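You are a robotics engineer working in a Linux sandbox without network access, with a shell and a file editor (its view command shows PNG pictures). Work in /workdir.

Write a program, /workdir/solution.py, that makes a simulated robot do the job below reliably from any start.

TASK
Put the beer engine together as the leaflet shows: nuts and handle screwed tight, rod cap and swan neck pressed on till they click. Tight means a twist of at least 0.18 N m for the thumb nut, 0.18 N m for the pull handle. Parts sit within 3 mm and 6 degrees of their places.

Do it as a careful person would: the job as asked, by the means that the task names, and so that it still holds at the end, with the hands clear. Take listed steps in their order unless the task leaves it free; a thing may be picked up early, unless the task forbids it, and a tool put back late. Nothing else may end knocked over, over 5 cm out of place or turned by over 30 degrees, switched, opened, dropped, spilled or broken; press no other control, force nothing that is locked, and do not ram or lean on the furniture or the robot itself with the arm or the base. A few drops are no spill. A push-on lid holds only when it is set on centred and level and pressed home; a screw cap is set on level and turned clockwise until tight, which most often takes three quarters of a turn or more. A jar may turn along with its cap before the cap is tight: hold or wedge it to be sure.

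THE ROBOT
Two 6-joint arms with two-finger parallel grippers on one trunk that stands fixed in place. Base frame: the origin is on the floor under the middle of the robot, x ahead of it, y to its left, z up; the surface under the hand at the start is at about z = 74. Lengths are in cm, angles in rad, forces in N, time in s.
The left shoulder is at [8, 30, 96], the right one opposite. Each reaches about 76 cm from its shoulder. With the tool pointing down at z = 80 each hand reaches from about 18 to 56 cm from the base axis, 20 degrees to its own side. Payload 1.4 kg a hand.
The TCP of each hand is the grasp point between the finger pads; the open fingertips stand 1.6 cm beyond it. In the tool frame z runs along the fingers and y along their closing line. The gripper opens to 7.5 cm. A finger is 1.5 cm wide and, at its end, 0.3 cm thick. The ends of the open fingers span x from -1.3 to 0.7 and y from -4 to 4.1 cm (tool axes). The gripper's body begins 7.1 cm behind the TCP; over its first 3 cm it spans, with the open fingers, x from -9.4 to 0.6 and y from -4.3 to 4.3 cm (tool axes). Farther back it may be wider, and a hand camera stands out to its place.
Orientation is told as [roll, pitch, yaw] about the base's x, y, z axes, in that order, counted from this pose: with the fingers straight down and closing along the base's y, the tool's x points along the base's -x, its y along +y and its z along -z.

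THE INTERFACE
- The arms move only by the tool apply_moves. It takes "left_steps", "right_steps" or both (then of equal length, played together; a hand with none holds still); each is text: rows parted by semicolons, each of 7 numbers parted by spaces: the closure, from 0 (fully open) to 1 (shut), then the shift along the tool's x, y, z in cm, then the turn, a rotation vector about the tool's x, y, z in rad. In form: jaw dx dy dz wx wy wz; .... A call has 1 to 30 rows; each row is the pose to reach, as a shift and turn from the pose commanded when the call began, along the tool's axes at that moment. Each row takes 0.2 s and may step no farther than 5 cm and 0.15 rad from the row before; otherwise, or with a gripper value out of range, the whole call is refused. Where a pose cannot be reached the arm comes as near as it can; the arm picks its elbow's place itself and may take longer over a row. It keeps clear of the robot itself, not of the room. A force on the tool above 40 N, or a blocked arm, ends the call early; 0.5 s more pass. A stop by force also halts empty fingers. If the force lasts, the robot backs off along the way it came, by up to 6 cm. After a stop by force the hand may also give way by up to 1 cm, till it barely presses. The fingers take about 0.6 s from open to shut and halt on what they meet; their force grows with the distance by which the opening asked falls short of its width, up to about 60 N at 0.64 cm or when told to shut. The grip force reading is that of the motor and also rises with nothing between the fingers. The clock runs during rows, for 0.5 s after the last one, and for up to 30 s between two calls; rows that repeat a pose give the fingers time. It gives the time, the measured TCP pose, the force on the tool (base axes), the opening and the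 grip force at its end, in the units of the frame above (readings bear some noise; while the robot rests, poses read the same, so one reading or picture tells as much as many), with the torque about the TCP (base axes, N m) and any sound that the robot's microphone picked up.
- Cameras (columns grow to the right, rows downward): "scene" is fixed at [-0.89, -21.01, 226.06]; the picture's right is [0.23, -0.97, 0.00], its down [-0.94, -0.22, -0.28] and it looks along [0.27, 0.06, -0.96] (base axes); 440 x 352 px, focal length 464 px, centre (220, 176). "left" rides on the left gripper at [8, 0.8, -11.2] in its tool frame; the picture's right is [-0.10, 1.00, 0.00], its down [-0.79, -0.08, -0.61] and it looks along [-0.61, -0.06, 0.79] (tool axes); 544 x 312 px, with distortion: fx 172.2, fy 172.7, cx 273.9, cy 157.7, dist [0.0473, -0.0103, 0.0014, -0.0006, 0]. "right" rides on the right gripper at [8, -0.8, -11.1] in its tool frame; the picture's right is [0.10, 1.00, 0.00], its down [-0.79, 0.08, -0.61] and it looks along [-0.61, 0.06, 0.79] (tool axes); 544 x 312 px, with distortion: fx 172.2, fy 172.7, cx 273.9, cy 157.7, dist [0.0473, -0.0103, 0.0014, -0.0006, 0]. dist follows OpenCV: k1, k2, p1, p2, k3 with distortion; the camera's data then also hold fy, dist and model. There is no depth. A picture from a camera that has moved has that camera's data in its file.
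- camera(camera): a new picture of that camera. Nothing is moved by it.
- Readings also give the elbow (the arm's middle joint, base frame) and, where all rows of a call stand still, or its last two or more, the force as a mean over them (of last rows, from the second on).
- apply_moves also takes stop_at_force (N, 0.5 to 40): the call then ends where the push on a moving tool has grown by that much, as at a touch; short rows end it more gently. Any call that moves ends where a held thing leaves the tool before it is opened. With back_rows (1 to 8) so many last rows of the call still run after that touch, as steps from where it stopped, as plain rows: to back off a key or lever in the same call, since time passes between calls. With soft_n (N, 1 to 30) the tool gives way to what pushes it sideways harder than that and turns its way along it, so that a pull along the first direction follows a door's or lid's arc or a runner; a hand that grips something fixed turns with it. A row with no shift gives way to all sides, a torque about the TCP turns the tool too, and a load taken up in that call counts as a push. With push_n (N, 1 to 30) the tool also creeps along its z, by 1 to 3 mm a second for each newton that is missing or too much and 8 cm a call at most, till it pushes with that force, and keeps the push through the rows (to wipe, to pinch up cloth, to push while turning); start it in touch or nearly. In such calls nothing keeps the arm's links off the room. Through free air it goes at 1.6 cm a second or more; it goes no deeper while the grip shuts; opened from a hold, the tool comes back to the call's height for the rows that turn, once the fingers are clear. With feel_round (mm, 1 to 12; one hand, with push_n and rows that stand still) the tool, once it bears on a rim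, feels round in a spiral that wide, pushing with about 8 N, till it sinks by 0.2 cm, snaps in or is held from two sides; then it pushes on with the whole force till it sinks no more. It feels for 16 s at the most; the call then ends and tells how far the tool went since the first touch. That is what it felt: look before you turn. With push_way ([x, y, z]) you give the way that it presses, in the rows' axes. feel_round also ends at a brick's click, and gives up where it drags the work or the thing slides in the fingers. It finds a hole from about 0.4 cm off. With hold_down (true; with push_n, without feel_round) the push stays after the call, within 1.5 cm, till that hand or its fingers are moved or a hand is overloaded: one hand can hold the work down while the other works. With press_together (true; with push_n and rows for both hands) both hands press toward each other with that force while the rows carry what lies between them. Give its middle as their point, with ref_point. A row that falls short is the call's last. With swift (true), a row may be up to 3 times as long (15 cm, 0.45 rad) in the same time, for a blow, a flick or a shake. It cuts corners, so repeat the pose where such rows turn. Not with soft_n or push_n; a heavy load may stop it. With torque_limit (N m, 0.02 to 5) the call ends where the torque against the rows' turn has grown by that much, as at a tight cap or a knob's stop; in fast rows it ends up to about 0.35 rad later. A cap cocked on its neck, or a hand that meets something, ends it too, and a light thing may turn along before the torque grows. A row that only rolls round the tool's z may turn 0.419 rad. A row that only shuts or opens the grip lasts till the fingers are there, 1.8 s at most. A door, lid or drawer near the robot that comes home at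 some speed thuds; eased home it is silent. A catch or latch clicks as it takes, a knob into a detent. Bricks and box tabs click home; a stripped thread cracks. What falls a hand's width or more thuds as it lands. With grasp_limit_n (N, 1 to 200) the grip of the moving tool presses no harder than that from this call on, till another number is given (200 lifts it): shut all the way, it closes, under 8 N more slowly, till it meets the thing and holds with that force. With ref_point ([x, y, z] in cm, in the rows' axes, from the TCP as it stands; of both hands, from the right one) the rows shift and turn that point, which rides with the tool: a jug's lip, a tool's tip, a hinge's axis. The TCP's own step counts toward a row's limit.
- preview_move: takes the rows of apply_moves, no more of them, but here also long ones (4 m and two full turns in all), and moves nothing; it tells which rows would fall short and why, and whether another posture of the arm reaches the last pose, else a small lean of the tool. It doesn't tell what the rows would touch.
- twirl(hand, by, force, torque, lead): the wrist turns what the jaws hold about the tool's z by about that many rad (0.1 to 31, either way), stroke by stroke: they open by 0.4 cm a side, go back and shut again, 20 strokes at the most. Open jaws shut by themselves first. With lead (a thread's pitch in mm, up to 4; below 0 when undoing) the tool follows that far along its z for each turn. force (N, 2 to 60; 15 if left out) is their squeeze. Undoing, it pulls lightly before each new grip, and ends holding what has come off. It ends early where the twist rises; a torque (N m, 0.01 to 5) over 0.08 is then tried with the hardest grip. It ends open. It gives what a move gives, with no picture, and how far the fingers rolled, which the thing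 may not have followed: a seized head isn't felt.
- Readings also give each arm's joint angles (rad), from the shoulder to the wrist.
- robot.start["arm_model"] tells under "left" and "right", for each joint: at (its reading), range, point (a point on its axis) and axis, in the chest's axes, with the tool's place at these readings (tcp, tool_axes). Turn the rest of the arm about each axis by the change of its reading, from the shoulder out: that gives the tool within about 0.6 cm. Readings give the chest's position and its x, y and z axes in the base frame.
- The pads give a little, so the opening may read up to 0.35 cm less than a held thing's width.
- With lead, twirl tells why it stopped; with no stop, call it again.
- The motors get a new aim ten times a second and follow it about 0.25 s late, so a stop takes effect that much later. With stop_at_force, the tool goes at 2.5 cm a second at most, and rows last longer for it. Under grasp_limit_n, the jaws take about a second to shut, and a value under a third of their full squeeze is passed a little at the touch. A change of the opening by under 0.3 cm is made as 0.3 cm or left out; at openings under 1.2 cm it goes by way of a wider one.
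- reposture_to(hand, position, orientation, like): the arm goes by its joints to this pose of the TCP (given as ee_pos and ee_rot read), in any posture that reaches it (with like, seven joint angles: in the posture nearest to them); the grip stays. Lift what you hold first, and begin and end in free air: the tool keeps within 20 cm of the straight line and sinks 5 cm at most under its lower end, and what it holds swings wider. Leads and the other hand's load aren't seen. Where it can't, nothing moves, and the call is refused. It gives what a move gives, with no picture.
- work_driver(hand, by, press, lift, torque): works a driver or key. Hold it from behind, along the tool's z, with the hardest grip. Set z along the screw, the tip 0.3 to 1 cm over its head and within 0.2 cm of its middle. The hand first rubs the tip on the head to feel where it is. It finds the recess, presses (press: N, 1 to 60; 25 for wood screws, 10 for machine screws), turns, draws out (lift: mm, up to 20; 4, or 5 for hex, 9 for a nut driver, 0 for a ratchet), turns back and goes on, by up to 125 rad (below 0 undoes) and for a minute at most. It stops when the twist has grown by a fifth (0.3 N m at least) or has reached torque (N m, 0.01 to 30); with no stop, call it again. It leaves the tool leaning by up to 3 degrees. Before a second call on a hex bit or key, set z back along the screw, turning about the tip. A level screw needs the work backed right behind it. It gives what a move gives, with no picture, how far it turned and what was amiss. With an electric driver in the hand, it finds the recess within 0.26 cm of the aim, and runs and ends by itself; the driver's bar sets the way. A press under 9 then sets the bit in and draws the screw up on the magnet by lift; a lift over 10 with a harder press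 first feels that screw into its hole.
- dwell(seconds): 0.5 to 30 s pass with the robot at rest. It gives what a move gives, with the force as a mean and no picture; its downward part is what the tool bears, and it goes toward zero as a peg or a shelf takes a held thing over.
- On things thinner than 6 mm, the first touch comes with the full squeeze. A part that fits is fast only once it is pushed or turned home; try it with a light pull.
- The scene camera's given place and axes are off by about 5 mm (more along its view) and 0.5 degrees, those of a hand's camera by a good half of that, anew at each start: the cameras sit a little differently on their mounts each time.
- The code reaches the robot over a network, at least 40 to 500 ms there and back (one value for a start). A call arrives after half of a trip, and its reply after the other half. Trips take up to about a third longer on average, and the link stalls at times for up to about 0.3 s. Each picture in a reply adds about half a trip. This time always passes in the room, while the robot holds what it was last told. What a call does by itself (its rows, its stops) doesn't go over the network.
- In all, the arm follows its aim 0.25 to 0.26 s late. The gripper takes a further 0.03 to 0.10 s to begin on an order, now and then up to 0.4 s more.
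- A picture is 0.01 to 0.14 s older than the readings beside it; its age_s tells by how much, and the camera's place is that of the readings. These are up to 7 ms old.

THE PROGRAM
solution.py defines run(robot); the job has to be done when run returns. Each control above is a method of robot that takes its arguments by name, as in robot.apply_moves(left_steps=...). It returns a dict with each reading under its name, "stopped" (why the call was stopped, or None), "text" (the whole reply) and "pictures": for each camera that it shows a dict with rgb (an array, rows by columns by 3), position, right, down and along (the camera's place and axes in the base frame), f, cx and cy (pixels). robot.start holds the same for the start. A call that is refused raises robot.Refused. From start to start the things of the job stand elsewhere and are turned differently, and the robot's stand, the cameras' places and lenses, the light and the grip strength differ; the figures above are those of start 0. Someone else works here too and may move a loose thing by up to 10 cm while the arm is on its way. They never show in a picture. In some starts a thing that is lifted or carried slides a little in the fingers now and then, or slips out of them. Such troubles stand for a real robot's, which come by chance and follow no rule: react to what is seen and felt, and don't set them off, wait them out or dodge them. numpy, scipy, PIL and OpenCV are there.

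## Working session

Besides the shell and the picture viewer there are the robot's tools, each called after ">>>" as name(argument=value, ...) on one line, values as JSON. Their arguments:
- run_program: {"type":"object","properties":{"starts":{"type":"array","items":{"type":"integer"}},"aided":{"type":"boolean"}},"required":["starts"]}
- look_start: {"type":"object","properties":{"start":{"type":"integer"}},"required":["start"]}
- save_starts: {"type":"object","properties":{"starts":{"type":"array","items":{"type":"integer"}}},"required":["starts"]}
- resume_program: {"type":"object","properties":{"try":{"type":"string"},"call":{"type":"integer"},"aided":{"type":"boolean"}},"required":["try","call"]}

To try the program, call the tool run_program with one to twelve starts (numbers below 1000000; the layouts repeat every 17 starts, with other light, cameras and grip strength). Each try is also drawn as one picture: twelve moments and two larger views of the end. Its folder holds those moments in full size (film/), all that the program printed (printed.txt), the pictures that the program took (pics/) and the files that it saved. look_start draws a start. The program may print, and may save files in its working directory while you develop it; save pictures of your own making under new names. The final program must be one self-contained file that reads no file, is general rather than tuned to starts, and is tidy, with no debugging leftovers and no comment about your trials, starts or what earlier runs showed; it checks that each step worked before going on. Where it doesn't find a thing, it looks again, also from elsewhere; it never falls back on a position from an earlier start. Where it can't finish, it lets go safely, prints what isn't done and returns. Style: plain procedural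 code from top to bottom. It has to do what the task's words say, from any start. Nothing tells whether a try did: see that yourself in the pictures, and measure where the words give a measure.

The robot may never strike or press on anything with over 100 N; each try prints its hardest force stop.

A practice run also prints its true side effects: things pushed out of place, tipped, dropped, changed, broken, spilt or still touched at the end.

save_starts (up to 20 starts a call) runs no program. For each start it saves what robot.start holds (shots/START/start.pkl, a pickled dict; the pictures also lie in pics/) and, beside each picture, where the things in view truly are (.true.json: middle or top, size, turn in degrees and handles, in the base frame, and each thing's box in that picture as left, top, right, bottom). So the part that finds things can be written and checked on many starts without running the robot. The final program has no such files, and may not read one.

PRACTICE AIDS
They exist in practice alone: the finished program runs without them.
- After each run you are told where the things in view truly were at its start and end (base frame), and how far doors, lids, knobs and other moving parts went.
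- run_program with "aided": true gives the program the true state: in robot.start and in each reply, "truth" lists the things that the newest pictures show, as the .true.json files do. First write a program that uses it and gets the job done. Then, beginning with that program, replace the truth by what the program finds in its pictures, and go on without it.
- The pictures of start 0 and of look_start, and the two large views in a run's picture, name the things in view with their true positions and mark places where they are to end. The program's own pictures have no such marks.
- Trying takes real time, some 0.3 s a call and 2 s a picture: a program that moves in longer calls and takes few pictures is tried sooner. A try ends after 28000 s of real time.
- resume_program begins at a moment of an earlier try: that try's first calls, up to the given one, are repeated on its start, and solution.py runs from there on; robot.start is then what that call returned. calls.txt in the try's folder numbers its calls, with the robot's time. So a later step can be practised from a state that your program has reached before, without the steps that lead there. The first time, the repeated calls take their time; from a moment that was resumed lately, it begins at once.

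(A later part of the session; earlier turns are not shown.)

```bash
cd /workdir && cat src/00_head.py src/60_robot.py src/78_survey.py
```

```text
"""Assembles the beer engine of the leaflet with two arms and their hand cameras.

Lengths are in cm, poses are 4 x 4 matrices, and "the engine frame" has its origin on the
table under the boss, x toward the post and y away from the name plate.
"""
import re
from contextlib import suppress
from types import SimpleNamespace

import cv2
import numpy as np
from numpy.linalg import inv as inverse
from scipy.sparse.csgraph import dijkstra
from scipy.spatial.transform import Rotation

TABLE = 74.0
DEG = np.pi / 180
EX, EY, EZ = np.eye(3)


# ---------------------------------------------------------------- poses

def turn(vector):
    """Rotation matrices of one or many rotation vectors."""
    return Rotation.from_rotvec(vector).as_matrix()


def pose(place=(0, 0, 0), axes=np.eye(3)):
    """One or many poses from places and rotation matrices."""
    place, axes = np.asarray(place, float), np.asarray(axes, float)
    out = np.zeros(np.broadcast_shapes(place.shape[:-1], axes.shape[:-2]) + (4, 4))
    out[..., :3, :3], out[..., :3, 3], out[..., 3, 3] = axes, place, 1
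    return out


def shift(x=0.0, y=0.0, z=0.0):
    return pose((x, y, z))


def spin(axis, angle):
    """One or many poses that only turn about an axis through the origin."""
    return pose(axes=turn(np.multiply.outer(angle, axis)))


def carry(T, points):
    """Points (n x 3) taken through one or many poses."""
    return np.asarray(points) @ np.swapaxes(T[..., :3, :3], -1, -2) + T[..., None, :3, 3]


def twist(step):
    """The pose of a shift and a rotation vector, given as six numbers."""
    step = np.asarray(step, float)
    return pose(step[..., :3], turn(step[..., 3:]))


def untwist(T):
    return np.concatenate([T[..., :3, 3], Rotation.from_matrix(T[..., :3, :3]).as_rotvec()], -1)


def between(A, B, share):
    """Poses on the straight way from A to B."""
    return A @ twist(np.multiply.outer(share, untwist(inverse(A) @ B)))


def turned(T, axis, angle):
    """A pose after one or many clockwise turns about the z of the axis's frame."""
    return axis @ spin(EZ, -angle) @ inverse(axis) @ T


def unit(v):
    return v / (np.linalg.norm(v, axis=-1, keepdims=True) + 1e-12)


def length(v):
    return np.linalg.norm(v, axis=-1)


def upright_to(direction):
    """The shortest rotation that takes z to the direction."""
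    axis = np.cross(EZ, unit(direction))
    angle = np.arctan2(length(axis), unit(direction)[2])
    return turn(angle * (unit(axis) if length(axis) > 1e-9 else EX))


def heading(T):
    return np.arctan2(T[1, 0], T[0, 0])


def wrap(angle):
    return (angle + np.pi) % (2 * np.pi) - np.pi


# ---------------------------------------------------------------- the robot

STIFFNESS = np.array([350, 330, 300, 12, 12, 12])
# Under a push, the links bend by this share of the joints' give, which the readings do not show.
FLEX = np.array([0.3, 0.3, 0.5, 0.065, 0.1, 0.05])
world = SimpleNamespace()


class Trouble(Exception):
    """A step did not go as planned."""


# The numerical searches raise the other two where they are left with nothing to choose from.
MISHAPS = (Trouble, ValueError, IndexError)


def new_arm(side, start):
    """An arm's record. Its true joints are the read ones plus offsets, and its true base is the stand."""
    read = read_pose(start, side)
    told = inverse(read) @ prepare(start["pictures"][side]).T
    return SimpleNamespace(side=side, read=read, home=read, aim=read, lag=np.zeros(6), jaw=0.0, width=OPEN, load=None,
                           synced=9, bearing=0, bent=0, way_back=None, told=told, mount=told, offsets=np.zeros(6),
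                           base=np.eye(4), stand=np.eye(4), balls=hand_balls(told))


def read_pose(reply, side):
    return pose(reply[side + "_ee_pos"], Rotation.from_euler("xyz", reply[side + "_ee_rot"]).as_matrix() @ DOWN)


def other(arm):
    return world.arms[arm.side == "left"]


def angles(arm, T):
    """The true joint angles that put the tool at true poses."""
    return joints(arm.side, inverse(arm.stand) @ T)


def tool_at(arm, q):
    return arm.stand @ links(arm.side, q)[-1]


def now(arm):
    """The true pose of the tool."""
    return tool_at(arm, joints(arm.side, arm.read) + arm.offsets - arm.bent)


def slack(arm, q):
    """How far true joint angles are from the ends of their ranges; negative out of reach. A stretched elbow counts less."""
    q = q - arm.offsets
    return np.nan_to_num(np.minimum((q - LOWEST) * (1, 1, 0.45, 1, 1, 1), HIGHEST - q).min(-1), nan=-1)


def miss(A, B):
    """The shift and turn, in base axes, that take the pose A to B."""
    return np.r_[B[:3, 3] - A[:3, 3], Rotation.from_matrix(B[:3, :3] @ A[:3, :3].T).as_rotvec()]


def call(name, **arguments):
    try:
        reply = getattr(world.robot, name)(**arguments)
    except world.robot.Refused as refusal:
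        raise Trouble(f"the robot refused: {refusal}")
    for sound in re.findall("snap|click|pop", reply.get("text", "").partition("heard:")[2]):
        world.clicked = sound != "pop"
    for arm in world.arms:
        if arm.side + "_ee_pos" in reply:
            arm.read, arm.width = read_pose(reply, arm.side), reply[arm.side + "_width"]
            arm.force, arm.torque = np.array(reply[arm.side + "_force"]), np.array(reply[arm.side + "_torque"])
    return reply


def play_rows(arm, aims, jaws=None, **options):
    """Runs the commanded pose through the aims, and the jaws through their closures if given; gives the last reply."""
    chain = np.concatenate([arm.aim[None], aims])
    steps = untwist(inverse(chain[:-1]) @ chain[1:])
    counts = np.maximum(length(steps[:, :3]) / 4.9, length(steps[:, 3:]) / 0.147).astype(int) + 1
    aims = np.concatenate([between(A, B, np.arange(1, n + 1) / n) for A, B, n in zip(chain, chain[1:], counts)])
    jaws = np.repeat(np.broadcast_to(arm.jaw if jaws is None else jaws, len(counts)), counts)
    for batch in np.array_split(np.arange(len(aims)), (len(aims) + 29) // 30):
        rows = np.column_stack([jaws[batch], untwist(inverse(arm.aim) @ aims[batch])])
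        text = "; ".join(" ".join(f"{v:.5f}" for v in row) for row in rows)
        reply = call("apply_moves", **{arm.side + "_steps": text}, **options)
        arm.aim, arm.jaw = aims[batch[-1]], jaws[batch[-1]]
        if reply["stopped"] or "out of reach" in reply["text"] or gave_out(arm):
            arm.aim, arm.lag, arm.synced, arm.bearing, arm.bent = arm.read, np.zeros(6), 0, 0, 0
            if reply["stopped"] and not ("torque_limit" in options and "torque" in reply["stopped"]):
                raise Trouble(f"the {arm.side} arm {reply['stopped']}")
            break
    return reply


def wind_up(arm, q, force):
    """How far the soft joints must be told beyond their angles to give a force at the tool."""
    frames = links(arm.side, q)
    axes = np.stack([frame[:, :3, :3] @ axis for frame, axis in zip(frames, JOINT_AXES)], 1)
    levers = (frames[-1][:, None, :3, 3] - np.stack([frame[:, :3, 3] for frame in frames[:-1]], 1)) / 100
    return np.sum(axes * np.cross(levers, np.reshape(force, (-1, 1, 3))), -1) / STIFFNESS


def gave_out(arm):
    """Whether the hand is turned far from its aim with no force to explain it. The robot has then dropped that aim."""
    return length(miss(arm.aim, arm.read)[3:]) > 0.3 + length(wind_up(arm, joints(arm.side, arm.read[None]), arm.force)[0])


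def softness(arm, way):
    """How far the joints let the tool fall short for each newton that it pushes along the way, and the most they stand."""
    q = angles(arm, now(arm))[None]
    give = wind_up(arm, q, way)
    return (tool_at(arm, q + give) - tool_at(arm, q))[0, :3, 3] @ way, 0.37 / np.abs(give).max()


def send(arm, poses, force=(0, 0, 0), **options):
    """Runs the tool through true poses, a row for each, bearing on what it touches with the force."""
    q = angles(arm, np.reshape(poses, (-1, 4, 4))) - arm.offsets
    if np.isnan(q).any():
        raise Trouble(f"the {arm.side} arm cannot reach")
    bent = FLEX * wind_up(arm, q, force)
    q += bent + wind_up(arm, q, force + (arm.load.kind.weight if arm.load else 0) * EZ)
    arm.bearing, arm.bent = length(np.reshape(force, (-1, 3))[-1]), bent[-1]
    aims = links(arm.side, q)[-1]
    return play_rows(arm, pose(aims[:, :3, 3] + arm.lag[:3], turn(arm.lag[3:]) @ aims[:, :3, :3]), **options)


def resync(arm):
    """With the tool at rest in free air, learns anew where the robot was told to go after a stop."""
    if arm.synced < 4:
        arm.synced += 1
        arm.aim = between(arm.aim, arm.read, 1 / arm.synced)


def straight(A, B, step):
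    """Poses on the straight way from A to B, at most the step apart."""
    way = miss(A, B)
    n = int(max(length(way[:3]), 15 * length(way[3:])) / step) + 1
    return between(A, B, np.arange(1, n + 1) / n)


def glide(arm, T, step=1.5, **options):
    return send(arm, straight(now(arm), T, step), **options)


def learn_lag(arm, T, gain):
    """Notes by how much the tool came to rest off the pose, to make up for it in the moves that follow."""
    most = np.repeat([1.2, 0.04], 3)
    arm.lag = np.clip(arm.lag + gain * miss(now(arm), T), -most, most)


def settle(arm, T, within=0.06, rounds=2):
    """Takes up the joints' friction and sag until the readings put the tool at the pose."""
    for _ in range(rounds):
        error = miss(now(arm), T)
        if length(error[:3]) < within and length(error[3:]) < within / 8:
            break
        learn_lag(arm, T, 0.7)
        send(arm, T)


def set_jaws(arm, width, **options):
    arm.jaw = float(np.clip(1 - width / OPEN, 0, 1))
    return play_rows(arm, arm.aim[None], **options)


def arm_body(arm, T=None):
    """The solids of a hand and of its arm, with the tool at T or where it stands."""
    T = now(arm) if T is None else T
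    limbs = [s for c, r in zip(*limb_balls(arm, angles(arm, T))) for s in disc(r, -0.8 * r, 0.8 * r, BLACK, pose(c))]
    return [(shape([], unseen=hand_solids(arm.width, arm.mount)), T), (shape([], unseen=limbs), np.eye(4))]


def look(arm, picture=None):
    """A new picture of the hand's camera, at its calibrated place."""
    view = prepare(picture or call("camera", camera=arm.side)["pictures"][arm.side])
    arm.read = view.read = view.T @ inverse(arm.told)
    view.arm, view.tool = arm, now(arm)
    view.T = view.tool @ arm.mount
    view.hands = arm_body(arm)[:1] + arm_body(other(arm))
    return view


# ---------------------------------------------------------------- surveying the table

def new_thing(name, body, T, sunk=0):
    """A thing on the table. A part comes free by its lift, and may lean by about so many radians."""
    return SimpleNamespace(name=name, shape=body, T=T, kind=KINDS.get(name), placed=False, sure=True, failures=[], doubts=0,
                           merit=0, lift=(sunk + 2.5) * EZ, lean=0.025 if sunk else 0.008)


UNSEEN = new_thing("unseen things", shape([], unseen=box(15, 100, -90, 90, TABLE, 96, GLASS)
                                          + box(66, 100, -90, 90, TABLE, 101, GLASS)), np.eye(4))


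def picture_from(arm, tools):
    """A list with a picture from the first of the tool poses that the arm finds a way to, or an empty one."""
    for tool in tools:
        rows = route(arm, tool, OPEN, 2)
        if rows is not None:
            follow(arm, rows, OPEN)
            return [look(arm)]
    return []


def table_views(arm):
    """Pictures that together show all of the arm's half of the table from near by."""
    cells = np.array([(x, SIDE[arm.side] * y, TABLE) for x in range(21, 80, 5) for y in range(0, 68, 5)])
    foci = cells[world.chance.permutation(len(cells))[:12]]
    tools, eyes = (np.concatenate(column) for column in zip(*(
        viewpoints(arm, focus, (27, 31, 36, 44), (45, 60, 74, 88), obstacles(arm=arm)) for focus in foci)))
    shown = in_picture(arm, tools, cells) * (30 / length(eyes[:, None] - cells)) ** 3
    views, covered = [], np.zeros(len(cells))
    for _ in range(7):
        gain = (1 - np.exp(-shown)) @ np.exp(-1.5 * covered) * (1 - 0.002 * pace(tools, now(arm)))
        views += picture_from(arm, tools[np.argsort(-gain)[:24:6]])
        covered += shown[pace(tools, now(arm)).argmin()]
        shown[length(eyes - (now(arm) @ arm.mount)[:3, 3]) < 7] = 0
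    return views


def close_views(part):
    """Pictures of a part from near by and from several sides."""
    focus = centre_of(part)[:3, 3]
    arm, views = world.arms[int(focus[1] < 0)], []
    park(other(arm))
    tools, eyes = viewpoints(arm, focus, (16, 20, 25, 32, 42), (20, 35, 50, 65), obstacles(arm=arm))
    hiding, around = gather(scenery(part)), focus + (2 + part.kind.span.max() / 2) * DIRECTIONS
    worth = np.array([0.1 + (first_hits(hiding, eye, focus[None], 0.4).min() > 0.95) for eye in eyes])
    worth *= in_picture(arm, tools, around).mean(1) ** 4 / length(eyes - focus) ** 2
    for _ in range(3):
        views += picture_from(arm, tools[np.argsort(-worth)[:24:6]])
        worth *= length(unit(eyes - focus) - unit((now(arm) @ arm.mount)[:3, 3] - focus))
    return views


def survey(pictures_of):
    """Takes pictures with each arm in turn, keeping above anything that may stand on the table."""
    world.things.append(UNSEEN)
    try:
        views = [view for arm in world.arms if park(other(arm)) for view in pictures_of(arm)]
        park(world.arms[-1])
        return views
    finally:
        world.things = [thing for thing in world.things if thing is not UNSEEN]


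def learn_from(views):
    """Calibrates the arms by views, and puts each view where it was truly taken from."""
    for view in views * 2:
        sight_engine(view)
        calibrate()
    for view in views:
        arm = view.arm
        view.tool = tool_at(arm, joints(arm.side, view.read) + arm.offsets)
        view.T, view.hands[0] = view.tool @ arm.mount, (view.hands[0][0], view.tool)
        locate(view, CAMERA_PLAY)


def find_large(views, name, body):
    """The best fit of a large thing that stands on the table."""
    thing = new_thing(name, body, None)
    return examine(views, thing, guesses(views, thing)[:4], (0.7, 0.7, 0, 0, 0, 0.04))[0]


def rank(views, part, poses):
    """Puts a part at the best fit near the poses, and notes whether another way of lying fits nearly as well."""
    fits = examine(views, part, poses)
    for found in fits:
        found.merit *= 1 if found.T[2, :3] @ part.kind.rests[0, 2, :3] > 0.95 else 0.8
    best = max(fits, key=lambda found: found.merit)
    axes = slice(2 if len(part.kind.spins) > 1 else 0, 3)
    rivals = [found.merit for found in fits if np.abs(found.T - best.T)[:3, axes].max() > 0.4]
    part.T, part.merit, part.sure = best.T, best.merit, best.merit > 1.25 * max(rivals + [0.18])
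    return fits


def look_closer(part, fits):
    """Checks the places of the fits from near by, till one of them clearly shows the part."""
    middles, best = carry(np.array([found.T for found in fits]), [part.kind.middle]), (0, part.T)
    for i in peaks(np.array([found.merit for found in fits]), middles, 5, 3):
        part.T = fits[i].T
        views = close_views(part)
        read_colours(views, part)
        grid = TABLE_GRID[length((TABLE_GRID - middles[i])[:, :2]) < 5]
        if views and len(grid):
            rank(views, part, [part.T, *guesses(views, part, np.repeat(grid, 8, 0))])
            best = max(best, (part.merit, part.T), key=lambda entry: entry[0])
        if best[0] > 0.24:
            break
    (part.merit, part.T), part.sure = best, best[0] > 0.15


def find_things(views):
    """Finds the table, what stands on it, and the parts."""
    read_colours(views)
    world.table = find_table(views)
    read_colours(views)
    for name, body, held in HOLDERS:
        found = find_large(views, name, merge([(body, np.eye(4))] + [(KINDS[part].shape, at) for part, at, _ in held]))
        if found.score < 0.2:
            raise Trouble(f"the {name} is not in sight")
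        world.things.append(new_thing(name, body, found.T))
        world.things += [new_thing(part, KINDS[part].shape, found.T @ at, sunk) for part, at, sunk in held]
    for name, shown, room in BYSTANDERS:
        found = find_large(views, name, shown)
        if found.score > 0.2:
            world.things.append(new_thing(name, room, found.T))
    loose = []
    for name in LOOSE_PARTS:
        if len(loose) in (0, 4, 9):
            read_colours(views)
        part = new_thing(name, KINDS[name].shape, None)
        loose.append((part, rank(views, part, guesses(views, part))))
        world.things.append(part)
    for part, fits in loose:
        if not part.sure:
            look_closer(part, fits)


def get_bearings():
    """Finds the engine, calibrates the arms by it, and finds all the other things."""
    world.engine, world.things, world.table = shift(z=-TABLE), [], table_top((17, -76), (100, 76))
    world.errors, world.doubt, world.sightings = np.zeros(36), np.eye(36), {}
    for arm in world.arms:
        glide(arm, shift(z=max(102 - arm.read[2, 3], 0)) @ now(arm), 3)
    views = survey(table_views)
    for arm in world.arms:
        find_mount(arm, [view for view in views if view.arm is arm])
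    read_colours(views)
    world.engine = world.guess = find_large(views, "engine", BASE).T
    views += survey(lambda arm: engine_views(arm, 4, (24, 30, 37, 45, 53), (30, 42, 55, 68)))
    learn_from(views)
    if min(sum(seer is arm for seer, _, _ in world.sightings.values()) for arm in world.arms) < 4:
        raise Trouble("the engine is not in sight")
    find_things(views)
    for arm in world.arms:
        park(other(arm))
        learn_from(engine_views(arm, 3, (22, 30, 40, 50), (10, 20)))
```

```bash
cd /workdir && cat src/70_plan.py
```

```text
# ---------------------------------------------------------------- planning moves

ROOM = shape([], unseen=box(-40, 160, -160, 160, TABLE - 40, TABLE, WOOD) + box(-30, 17.2, -46, 46, TABLE, 90.5, BLACK)
             + box(-30, 9.2, -17.2, 17.2, 88, 140, BLACK))


def scenery(*without):
    """The (shape, pose) pairs of everything on the table but the given things and what the hands hold."""
    skipped = [id(thing) for thing in without + tuple(arm.load for arm in world.arms)]
    return [(BASE, world.engine)] + [(thing.shape, thing.T) for thing in world.things if id(thing) not in skipped]


def keep_out(arm, T=None):
    """The room round an arm that the robot does not let the other arm enter."""
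    body = gather(arm_body(arm, T))
    body.size += 2.2
    return [(body, np.eye(4))]


def obstacles(*without, arm=None):
    """What a move has to keep clear of; with an arm given, the other arm counts too."""
    return gather([(ROOM, np.eye(4))] + scenery(*without) + (keep_out(other(arm)) if arm else []))


def part_balls(body):
    """Balls, as x, y, z and radius, that cover a part."""
    thin = body.flanks[body.flanks[:, 6] < 1]
    rims = np.vstack([outline(body, eye)[0] for eye in 1e3 * np.eye(3)[:2]])
    rims = rims[np.unique(np.round(rims / 0.9), axis=0, return_index=True)[1]]
    return np.vstack([np.column_stack([rims, np.full(len(rims), 0.1)]), thin[::3][:, [0, 1, 2, 6]]])


def clearance(arm, q, width, body, load=None, most=2.5):
    """How far the arm stays from the solids at each set of true joint angles."""
    tool = tool_at(arm, q)
    least = gaps(body, carry(tool, jaw_balls(arm, width)), arm.balls[:, 3], most)
    least = np.minimum(least, gaps(body, *limb_balls(arm, q), most))
    if load:
        balls = part_balls(load.shape)
        least = np.minimum(least, gaps(body, carry(tool @ load.in_hand, balls[:, :3]), balls[:, 3], most))
    return least


def ease(arm, T, width, body, wanted=0.6):
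    """From 0 to 1, how well the tool can stand at each of the poses."""
    q = angles(arm, T)
    free = slack(arm, q)
    good, out = np.flatnonzero(free > 0.02), np.zeros(len(T))
    if len(good):
        gap = clearance(arm, q[good], np.broadcast_to(width, len(T))[good], body, most=wanted)
        out[good] = np.sqrt(np.minimum(free[good] / 0.25, 1) * np.clip((gap - 0.08) / (wanted - 0.08), 0, 1))
    return out


def pace(A, B):
    """The way between poses, with turns counted as the distance that the hand's body goes."""
    way = untwist(inverse(A) @ B)
    return np.maximum(length(way[..., :3]), 25 * length(way[..., 3:]))


def way_points(arm, start, goal, extra):
    """Joint angles of the start, the goal, and poses that a way between them might pass, the extra ones near both ends."""
    poses, chance = [start, goal], np.random.default_rng(extra)
    for end in (start, goal):
        inward = unit((arm.home[:3, 3] - (20, 0, 0) - end[:3, 3]) * (1, 1, 0))
        poses += [pose(up * EZ + back * inward) @ end for up in (0, 4, 9, 16, 24) for back in (0, 6, 14) if up + back]
        poses += [end @ shift(z=-back) for back in (3, 7, 13)]
        poses += [pose(far * unit(chance.normal(0.6 * EZ + 0.4 * inward, 0.6))) @ end @ pose(axes=turn(chance.normal(0, far / 100, 3)))
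                  for far in np.geomspace(2, 16, extra)]
    ends = angles(arm, np.array([start, goal]))
    for middle in [*between(start, goal, chance.uniform(0, 1, 30)), *tool_at(arm, np.linspace(*ends, 15))]:
        place = middle[:3, 3] + chance.uniform((-18, -12, 2), (2, 12, 28))
        poses.append(pose(place, turn(chance.normal(0, 0.2, 3)) @ middle[:3, :3]))
    return angles(arm, np.array(poses + [arm.home]))


def route(arm, goal, width, efforts=3):
    """Tool poses, one for each row, along a way to the goal that keeps as clear as it can; None if there is none."""
    q = angles(arm, goal[None])
    if slack(arm, q)[0] >= 0 and clearance(arm, q, width, gather(keep_out(other(arm))))[0] >= 1:
        for extra, least, caution in ((0, 1, 0.2), (30, 1, 0.06), (70, 0.5, 0.05))[:efforts]:
            rows = clear_way(arm, way_points(arm, now(arm), goal, extra), width, least, caution)
            if rows is not None:
                return rows


def setting_out(T, start, goal):
    """Which poses on a way are so near its start that the jaws have to stay as they are."""
    return pace(T, start) < min(9, 0.6 * pace(start, goal))


def clear_way(arm, q, width, least, caution):
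    """The shortest clear way through the way points, as rows; None if none is found.

    The least gap is kept if the start and the goal allow, and it grows by the caution for each centimetre away from them.
    """
    body, q = obstacles(arm=arm), np.vstack([q[:2], q[2:][slack(arm, q[2:]) > 0.02]])
    ends = tool_at(arm, q[:2])

    def room(q):
        T = tool_at(arm, q)
        widths = np.select([setting_out(T, *ends), setting_out(T, *ends[::-1])], [arm.width, width], max(arm.width, width))
        return clearance(arm, q, widths, body, arm.load)

    def needed(T):
        away = [np.maximum(pace(T, end) - 3, 0) for end in ends]
        return np.min([np.minimum(min(gap[k], least) - 0.15 + caution * away[k], 2) for k in (0, 1)], 0)

    gap = room(q)
    q = q[gap >= needed(tool_at(arm, q))]
    poses = tool_at(arm, q)
    far = pace(np.repeat(poses, len(q), 0), np.tile(poses, (len(q), 1, 1))).reshape(len(q), -1)
    cost, legs = far + 6, {}
    while len(legs) < 900:
        total, before = dijkstra(cost, indices=1, return_predecessors=True)
        if np.isinf(total[0]):
            break
        chain = [0]
        while chain[-1] != 1:
            chain.append(before[chain[-1]])
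        for i, j in sorted(zip(chain, chain[1:]), key=lambda leg: min(leg) != np.argmin(gap[:2])):
            if (i, j) not in legs:
                passed = np.linspace(q[i], q[j], int(far[i, j] / 0.9) + 3)
                legs[i, j] = tool_at(arm, passed), room(passed)
                if np.any(legs[i, j][1] < needed(legs[i, j][0])):
                    cost[i, j] = cost[j, i] = np.inf
                    break
        else:
            return np.concatenate([paced(*legs[leg], arm.load) for leg in zip(chain, chain[1:])])


def paced(poses, gap, loaded):
    """Picks rows from closely spaced poses, the shorter the nearer they come to things."""
    step = np.clip(1.2 + 1.3 * gap[1:], 1.2, 3.2 if loaded else 4.4)
    time = np.r_[0, np.cumsum(pace(poses[:-1], poses[1:]) / step + 1e-6)]
    n = int(time[-1]) + 1
    return poses[np.unique(np.searchsorted(time, np.arange(1, n + 1) / n * time[-1] - 1e-9))]


def follow(arm, rows, width=None):
    """Runs along a route, setting the opening if given, and comes to rest; tells whether the tool got to its end."""
    rows, arm.lag = np.array([now(arm), *rows, rows[-1]]), np.zeros(6)
    changed = np.cumsum(~setting_out(rows[:-1], rows[0], rows[-1])) > 0
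    send(arm, rows[1:], jaws=None if width is None else np.where(changed, 1 - width / OPEN, arm.jaw))
    resync(arm)
    return pace(now(arm), rows[-1]) < 3


def travel(arm, goal, width=None):
    """Takes the tool to a pose by a way that keeps clear, and sets the opening of an empty hand."""
    for _ in range(3):
        rows = route(arm, goal, arm.width if width is None else width)
        if rows is not None and follow(arm, rows, width):
            return
        park(other(arm))
    raise Trouble(f"no clear way for the {arm.side} arm")


def park(arm):
    """Takes an arm out of the way, high at its own side; tells whether it is there."""
    goal = pose((26, 39 * SIDE[arm.side], 106), turn(0.4 * SIDE[arm.side] * EZ) @ turn(-0.45 * EY) @ DOWN)
    if pace(now(arm), goal) < 3:
        return True
    rows = route(arm, goal, arm.width)
    return rows is not None and follow(arm, rows)


# ---------------------------------------------------------------- planning grips

def narrow(score, check):
    """Lowers each positive score to what the check gives for its index."""
    alive = np.flatnonzero(score > 0)
    for first in range(0, len(alive), 2000):
        some = alive[first:first + 2000]
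        score[some] = np.minimum(score[some], check(some))


def stands(arm, part, places, G, widths, rise, wider, thin=1, step=None):
    """For each place of the part and each grip, how well the hand can hold it there and bring it there.

    Rise is the shift by which the part leaves its place, and the jaws open by wider to let go. For a step, the hand
    should see the seat, leave room for the other to watch, be free to turn a threaded part, and press with a short lever
    on its weak wrist. Gives the scores, the tool poses and the shifts by which the open hand backs off, each for the part's
    best spin.
    """
    spins = part.kind.spins[::thin] if len(part.kind.spins) > 2 else part.kind.spins
    grid = (len(places), len(G), len(spins))
    tools = (places[:, None, None] @ spins @ G[:, None]).reshape(-1, 4, 4)
    place, grip, _ = np.unravel_index(np.arange(len(tools)), grid)
    shut, wide, around = widths[grip], np.minimum(widths[grip] + wider, OPEN), obstacles(part)
    corners = [(0, 0, 1.4), (-9, 4, -7), (-9, -4, -7), arm.mount[:3, 3], (0, 0, -16)]
    score = 1.0 * (carry(tools, corners)[..., 2].min(1) > TABLE)
    narrow(score, lambda i: ease(arm, tools[i], wide[i], around))
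    score = np.minimum.accumulate([np.roll(score.reshape(grid), k, 2) for k in range(step.sweep if step else 1)]).mean(0).ravel()
    for share in np.linspace(1, 0, int(length(rise) / 1.5) + 1, endpoint=False):
        narrow(score, lambda i: ease(arm, pose(share * rise) @ tools[i], shut[i], around))

    def backing(i, way):
        backed = pose(way[i]) @ tools[i]
        local = carry(inverse(places[place[i]]) @ backed, jaw_balls(arm, wide[i]))
        return ease(arm, backed, wide[i], around) * (gaps(part.shape, local, arm.balls[:, 3], 0.2) > 0.12)

    backs = np.stack([-3.5 * tools[:, :3, 2], 3.5 * unit(EZ - 0.4 * tools[:, :3, 2])])
    ways = np.stack([score, 0.95 * score])
    for scores, back in zip(ways, backs):
        for share in (1, 0.25, 0.6):
            narrow(scores, lambda i: backing(i, share * back))
    roomy = 1.05 * ways.max(0)
    narrow(roomy, lambda i: roomy[i] * (0.95 + 0.05 * np.clip(slack(arm, angles(arm, tools[i])), 0, 1)))
    loose = [(thing.shape, thing.T) for thing in world.things if thing.kind and not thing.placed and thing is not part]
    if loose:
        narrow(roomy, lambda i: roomy[i] * (0.6 + 0.2 * clearance(arm, angles(arm, tools[i]), wide[i], gather(loose), most=2)))
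    if step:
        _, down, depth = (inverse(tools @ arm.mount) @ places[0])[:, :3, 3].T
        roomy /= np.maximum(np.arctan2(-down, depth) / 0.7, 1) ** 2
        roomy *= 1 - 0.8 * np.maximum(SIDE[arm.side] * tools[:, 1, 2], 0) ** 2
    if step and (step.pressed or step.tight) and rise[2] > 1:
        narrow(roomy, lambda i: roomy[i] / np.maximum(100 * length(wind_up(arm, angles(arm, tools[i]), EZ)), 0.6) ** 2)
    best = roomy.reshape(grid).argmax(2) + grid[2] * np.arange(grid[0] * grid[1]).reshape(grid[:2])
    return roomy[best], tools[best], backs[ways.argmax(0)[best], best]


def seat_stands(arm, part, step, G, widths):
    """Like stands, for each way in which the part may lean as it comes to its seat."""
    seats = world.engine @ step.seat @ step.leans
    score, tools, backs = (np.concatenate(column) for column in zip(*(
        stands(arm, part, seat[None], G, widths, (step.entries[0] + 1.5) * way_out(step), step.wider, 1, step)
        for seat in seats)))
    askew = length(untwist((step.leans[:, None] @ part.kind.spins).reshape(-1, 4, 4))[:, 3:]).reshape(len(seats), -1)
    return score * (1 - askew.min(1, keepdims=True) / (25 * DEG)), tools, backs


def way_out(step):
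    return (world.engine @ step.seat)[:3, 2]


def free_spots(part):
    """Places on the table, left, middle and right, with the most room for putting a part down."""
    body, spots = gather(scenery(part)), []
    for y in (24, 0, -24):
        grid = np.array([(x, y + dy, TABLE + 1.5) for x in range(31, 50, 2) for dy in range(-12, 13, 2)])
        room = gaps(body, grid[:, None], 0, 12) - length(part.kind.span[:2]) / 2
        best = np.argmax(np.minimum(room, 5) - 0.08 * length(grid[:, :2] - (39, y)))
        if room[best] > 1:
            spots.append((*grid[best, :2], TABLE))
    return spots


def table_places(part, rests):
    """The poses in which a part may be put down, and how steady each is."""
    kind, places, steady = part.kind, [], []
    for spot in free_spots(part):
        for number, rest in enumerate(rests):
            upright = len(kind.spins) > 2 and abs(rest[2, 2]) > 0.99
            for yaw in ROUND[::72 if upright else 4]:
                places.append(pose(spot) @ yaw @ pose(-(rest @ pose(kind.middle))[:3, 3] * (1, 1, 0)) @ rest)
                steady.append(0.5 if number else 1)
    if not places:
        raise Trouble(f"no room to put the {part.name} down")
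    return np.array(places), np.array(steady)[:, None]


def best_move(part, step, swivel):
    """The next move of a part toward its seat: straight there, or to a spot where it can be gripped anew.

    The hand comes to the part askew by the swivel, and the part turns into line as the jaws shut.
    """
    options, values = [], {}
    for arm in world.arms:
        G, widths, worth = grips(part.kind, arm)
        for failed in part.failures:
            worth = worth * (1 - 0.6 * (failed.arm is arm) * np.exp(-(pace(G, failed.G) / 6) ** 2))
        askew = inverse(part.T) @ turned(part.T @ G, pose((part.T @ G @ shift(z=0.7))[:, :3, 3]), swivel)
        take = [column[0] for column in stands(arm, part, part.T[None], askew, widths, part.lift, 1.4)]
        outward = pose(1.5 * unit((part.T - arm.home)[:3, 3] + 24 * EX) * (1, 1, 0))
        take[0] *= np.where(slack(arm, angles(arm, outward @ pose(part.lift) @ take[1])) > 0, 1, 0.4) * (1 - 1.5 * abs(swivel))
        score, tools, backs = seat_stands(arm, part, step, G, widths)
        values[arm.side] = take, (score * worth).max(0), worth
        score = score * worth * take[0]
        best = np.unravel_index(score.argmax(), score.shape)
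        options.append((score[best], arm, best[1], tools[best], backs[best], True))
    ideal = max(seated.max() for _, seated, _ in values.values())
    if max(option[0] for option in options) < 0.35 * ideal:
        options += detours(part, values)
    score, arm, grip, tool, back, final = max(options, key=lambda option: option[0])
    take, (G, widths, _) = values[arm.side][0], grips(part.kind, arm)
    return SimpleNamespace(arm=arm, width=widths[grip], take=take[1][grip], approach=take[2][grip], easy=take[0][grip] > 0.5,
                           place=tool @ inverse(G[grip]), G=G[grip], back=back, final=final, score=score)


def plan_move(part, step):
    """The best next move of a part. One that is hard to get at and lies loose may be taken askew."""
    moves = [best_move(part, step, 0)]
    for swivel in (0.15, 0.27, 0.38):
        if not any(move.easy for move in moves) and len(part.kind.spins) <= 2 and length(part.lift) < 2.6:
            moves += [best_move(part, step, swivel), best_move(part, step, -swivel)]
    move = max(moves, key=lambda move: move.score)
    if move.score <= 0:
        raise Trouble(f"no grip brings the {part.name} to its place")
    return move


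def detours(part, values):
    """For each arm, the best move to a spot on the table from where one or two more moves reach the seat."""
    (places, steady), tables = table_places(part, part.kind.rests), []
    for arm in world.arms:
        (take, seated, worth), (G, widths, _) = values[arm.side], grips(part.kind, arm)
        chosen = [np.argsort(-score)[:80] for score in (take[0] * worth, seated)]
        chosen += [np.random.default_rng(2).permutation(np.flatnonzero(fair))[:70] for fair in (worth > 0.5, seated > 0.1)]
        chosen = np.unique(np.concatenate(chosen))
        score, tools, backs = stands(arm, part, places, G[chosen], widths[chosen], 2.5 * EZ, 1.2, 3)
        tables.append((arm, chosen, score * steady, tools, backs))
    onward = np.max([(score * values[arm.side][1][chosen]).max(1) for arm, chosen, score, _, _ in tables], 0)
    further = [(score * (score * onward[:, None]).max(0) * values[arm.side][2][chosen]).max(1)
               for arm, chosen, score, _, _ in tables]
    onward, options = np.maximum(onward, 0.4 * np.max(further, 0)), []
    for arm, chosen, score, tools, backs in tables:
        take, _, worth = values[arm.side]
        total = 0.5 * score * onward[:, None] * np.sqrt(take[0] * worth)[chosen]
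        best = np.unravel_index(total.argmax(), total.shape)
        options.append((total[best], arm, chosen[best[1]], tools[best], backs[best], False))
    return options


# ---------------------------------------------------------------- planning looks

def viewpoints(arm, focus, ranges, heights, body, rolls=(0,)):
    """Tool poses that keep clear and show the focus beside the fingers, and the camera's places in them."""
    around, up, far, aside, below, roll = (a.ravel() for a in np.meshgrid(
        np.arange(-120, 121, 12) * DEG, np.array(heights) * DEG, ranges, np.array([-40, -20, 0, 20, 40]) * DEG,
        np.array([12, 28]) * DEG, np.array(rolls) * DEG))
    eyes = focus - far[:, None] * np.stack([np.cos(around) * np.cos(up), np.sin(around) * np.cos(up), -np.sin(up)], 1)
    tools = spin(EZ, around + aside) @ spin(EY, up - below - 53 * DEG) @ pose(axes=DOWN) @ spin(EZ, roll)
    tools[:, :3, 3] = eyes - tools[:, :3, :3] @ arm.mount[:3, 3]
    u, v, depth = carry(inverse(tools @ arm.mount), [focus])[:, 0].T
    q = angles(arm, tools)
    good = np.flatnonzero((np.abs(u) < 1.05 * depth) & (v > -0.65 * depth) & (v < -0.1 * depth) & (slack(arm, q) > 0.08))
    good = good[clearance(arm, q[good], OPEN, body, most=2.5) >= 2.4] if len(good) else good
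    return tools[good], eyes[good]


def cover(view, *without):
    """The solids that may hide things in a view."""
    loads = [(arm.load.shape, now(arm) @ arm.load.in_hand) for arm in world.arms
             if arm.load and not any(arm.load is thing for thing in without)]
    body = gather(view.hands + loads + scenery(*without)[any(thing is BASE for thing in without):])
    return subset(body, body.colour != GLASS)


def landmark(view, *without):
    """The base and the parts that sit firm on it, as the solids that may hide them in a view and as one shape."""
    parts = [thing for thing in world.things if thing.placed and thing.name in FIRM and not any(thing is w for w in without)]
    return cover(view, BASE, *parts), merge([(BASE, np.eye(4))] + [(p.shape, inverse(world.engine) @ p.T) for p in parts])


def in_picture(arm, tools, points):
    """For each tool pose, which of the points the hand's camera shows beside the fingers."""
    u, v, depth = np.moveaxis(carry(inverse(tools @ arm.mount), points), -1, 0)
    return (np.abs(u) < 1.4 * depth) & (v > -0.8 * depth) & (v < 0.05 * depth)


def post_watcher(arm, part, places, worker_poses):
    """Takes an arm to where its camera sees the foot of a part, at each of its places, from the working hand's side."""
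    worker = other(arm)
    working = [solid for tool in worker_poses for solid in keep_out(worker, tool)] + [(part.shape, T) for T in places]
    edges = part.shape.edges[:, :3]
    foot = edges[(edges[:, 2] < edges[:, 2].min() + 2.6) | (length(edges[:, :2]) > 5)]
    points = carry(places, foot[::len(foot) // 40 + 1])
    focus = points.mean((0, 1))
    tools, eyes = viewpoints(arm, focus, (15, 19, 24, 30, 37, 44, 52), (8, 20, 33, 48),
                             gather([(obstacles(part), np.eye(4))] + working))
    eyes, index = np.unique(eyes.round(3), axis=0, return_inverse=True)
    worth = (0.1 + length(np.cross(unit(focus - eyes), unit(focus - (worker_poses[0] @ worker.mount)[:3, 3]))) ** 2)
    for spots, tool in zip(points, worker_poses):
        hiding = gather(scenery(part) + arm_body(worker, tool))
        hiding = subset(hiding, hiding.colour != GLASS)
        worth *= np.array([0.1 + np.mean(first_hits(hiding, eye, spots).min(0) > 0.97) for eye in eyes]) ** 2
    worth = (worth / length(focus - eyes))[index.ravel()] * (1 - 0.002 * np.minimum(pace(tools, now(arm)), 100))
    worth *= in_picture(arm, tools, points.reshape(-1, 3)).mean(1) ** 2
    worth *= 0.05 + np.minimum(in_picture(arm, tools, carry(world.engine, BASE.edges[::20, :3])).mean(1), 0.6)
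    for best in np.argsort(-worth)[:30:6]:
        rows = route(arm, tools[best], OPEN, 2)
        if rows is not None and follow(arm, rows, OPEN):
            return
    raise Trouble(f"no view of the {part.name} from the side")
```

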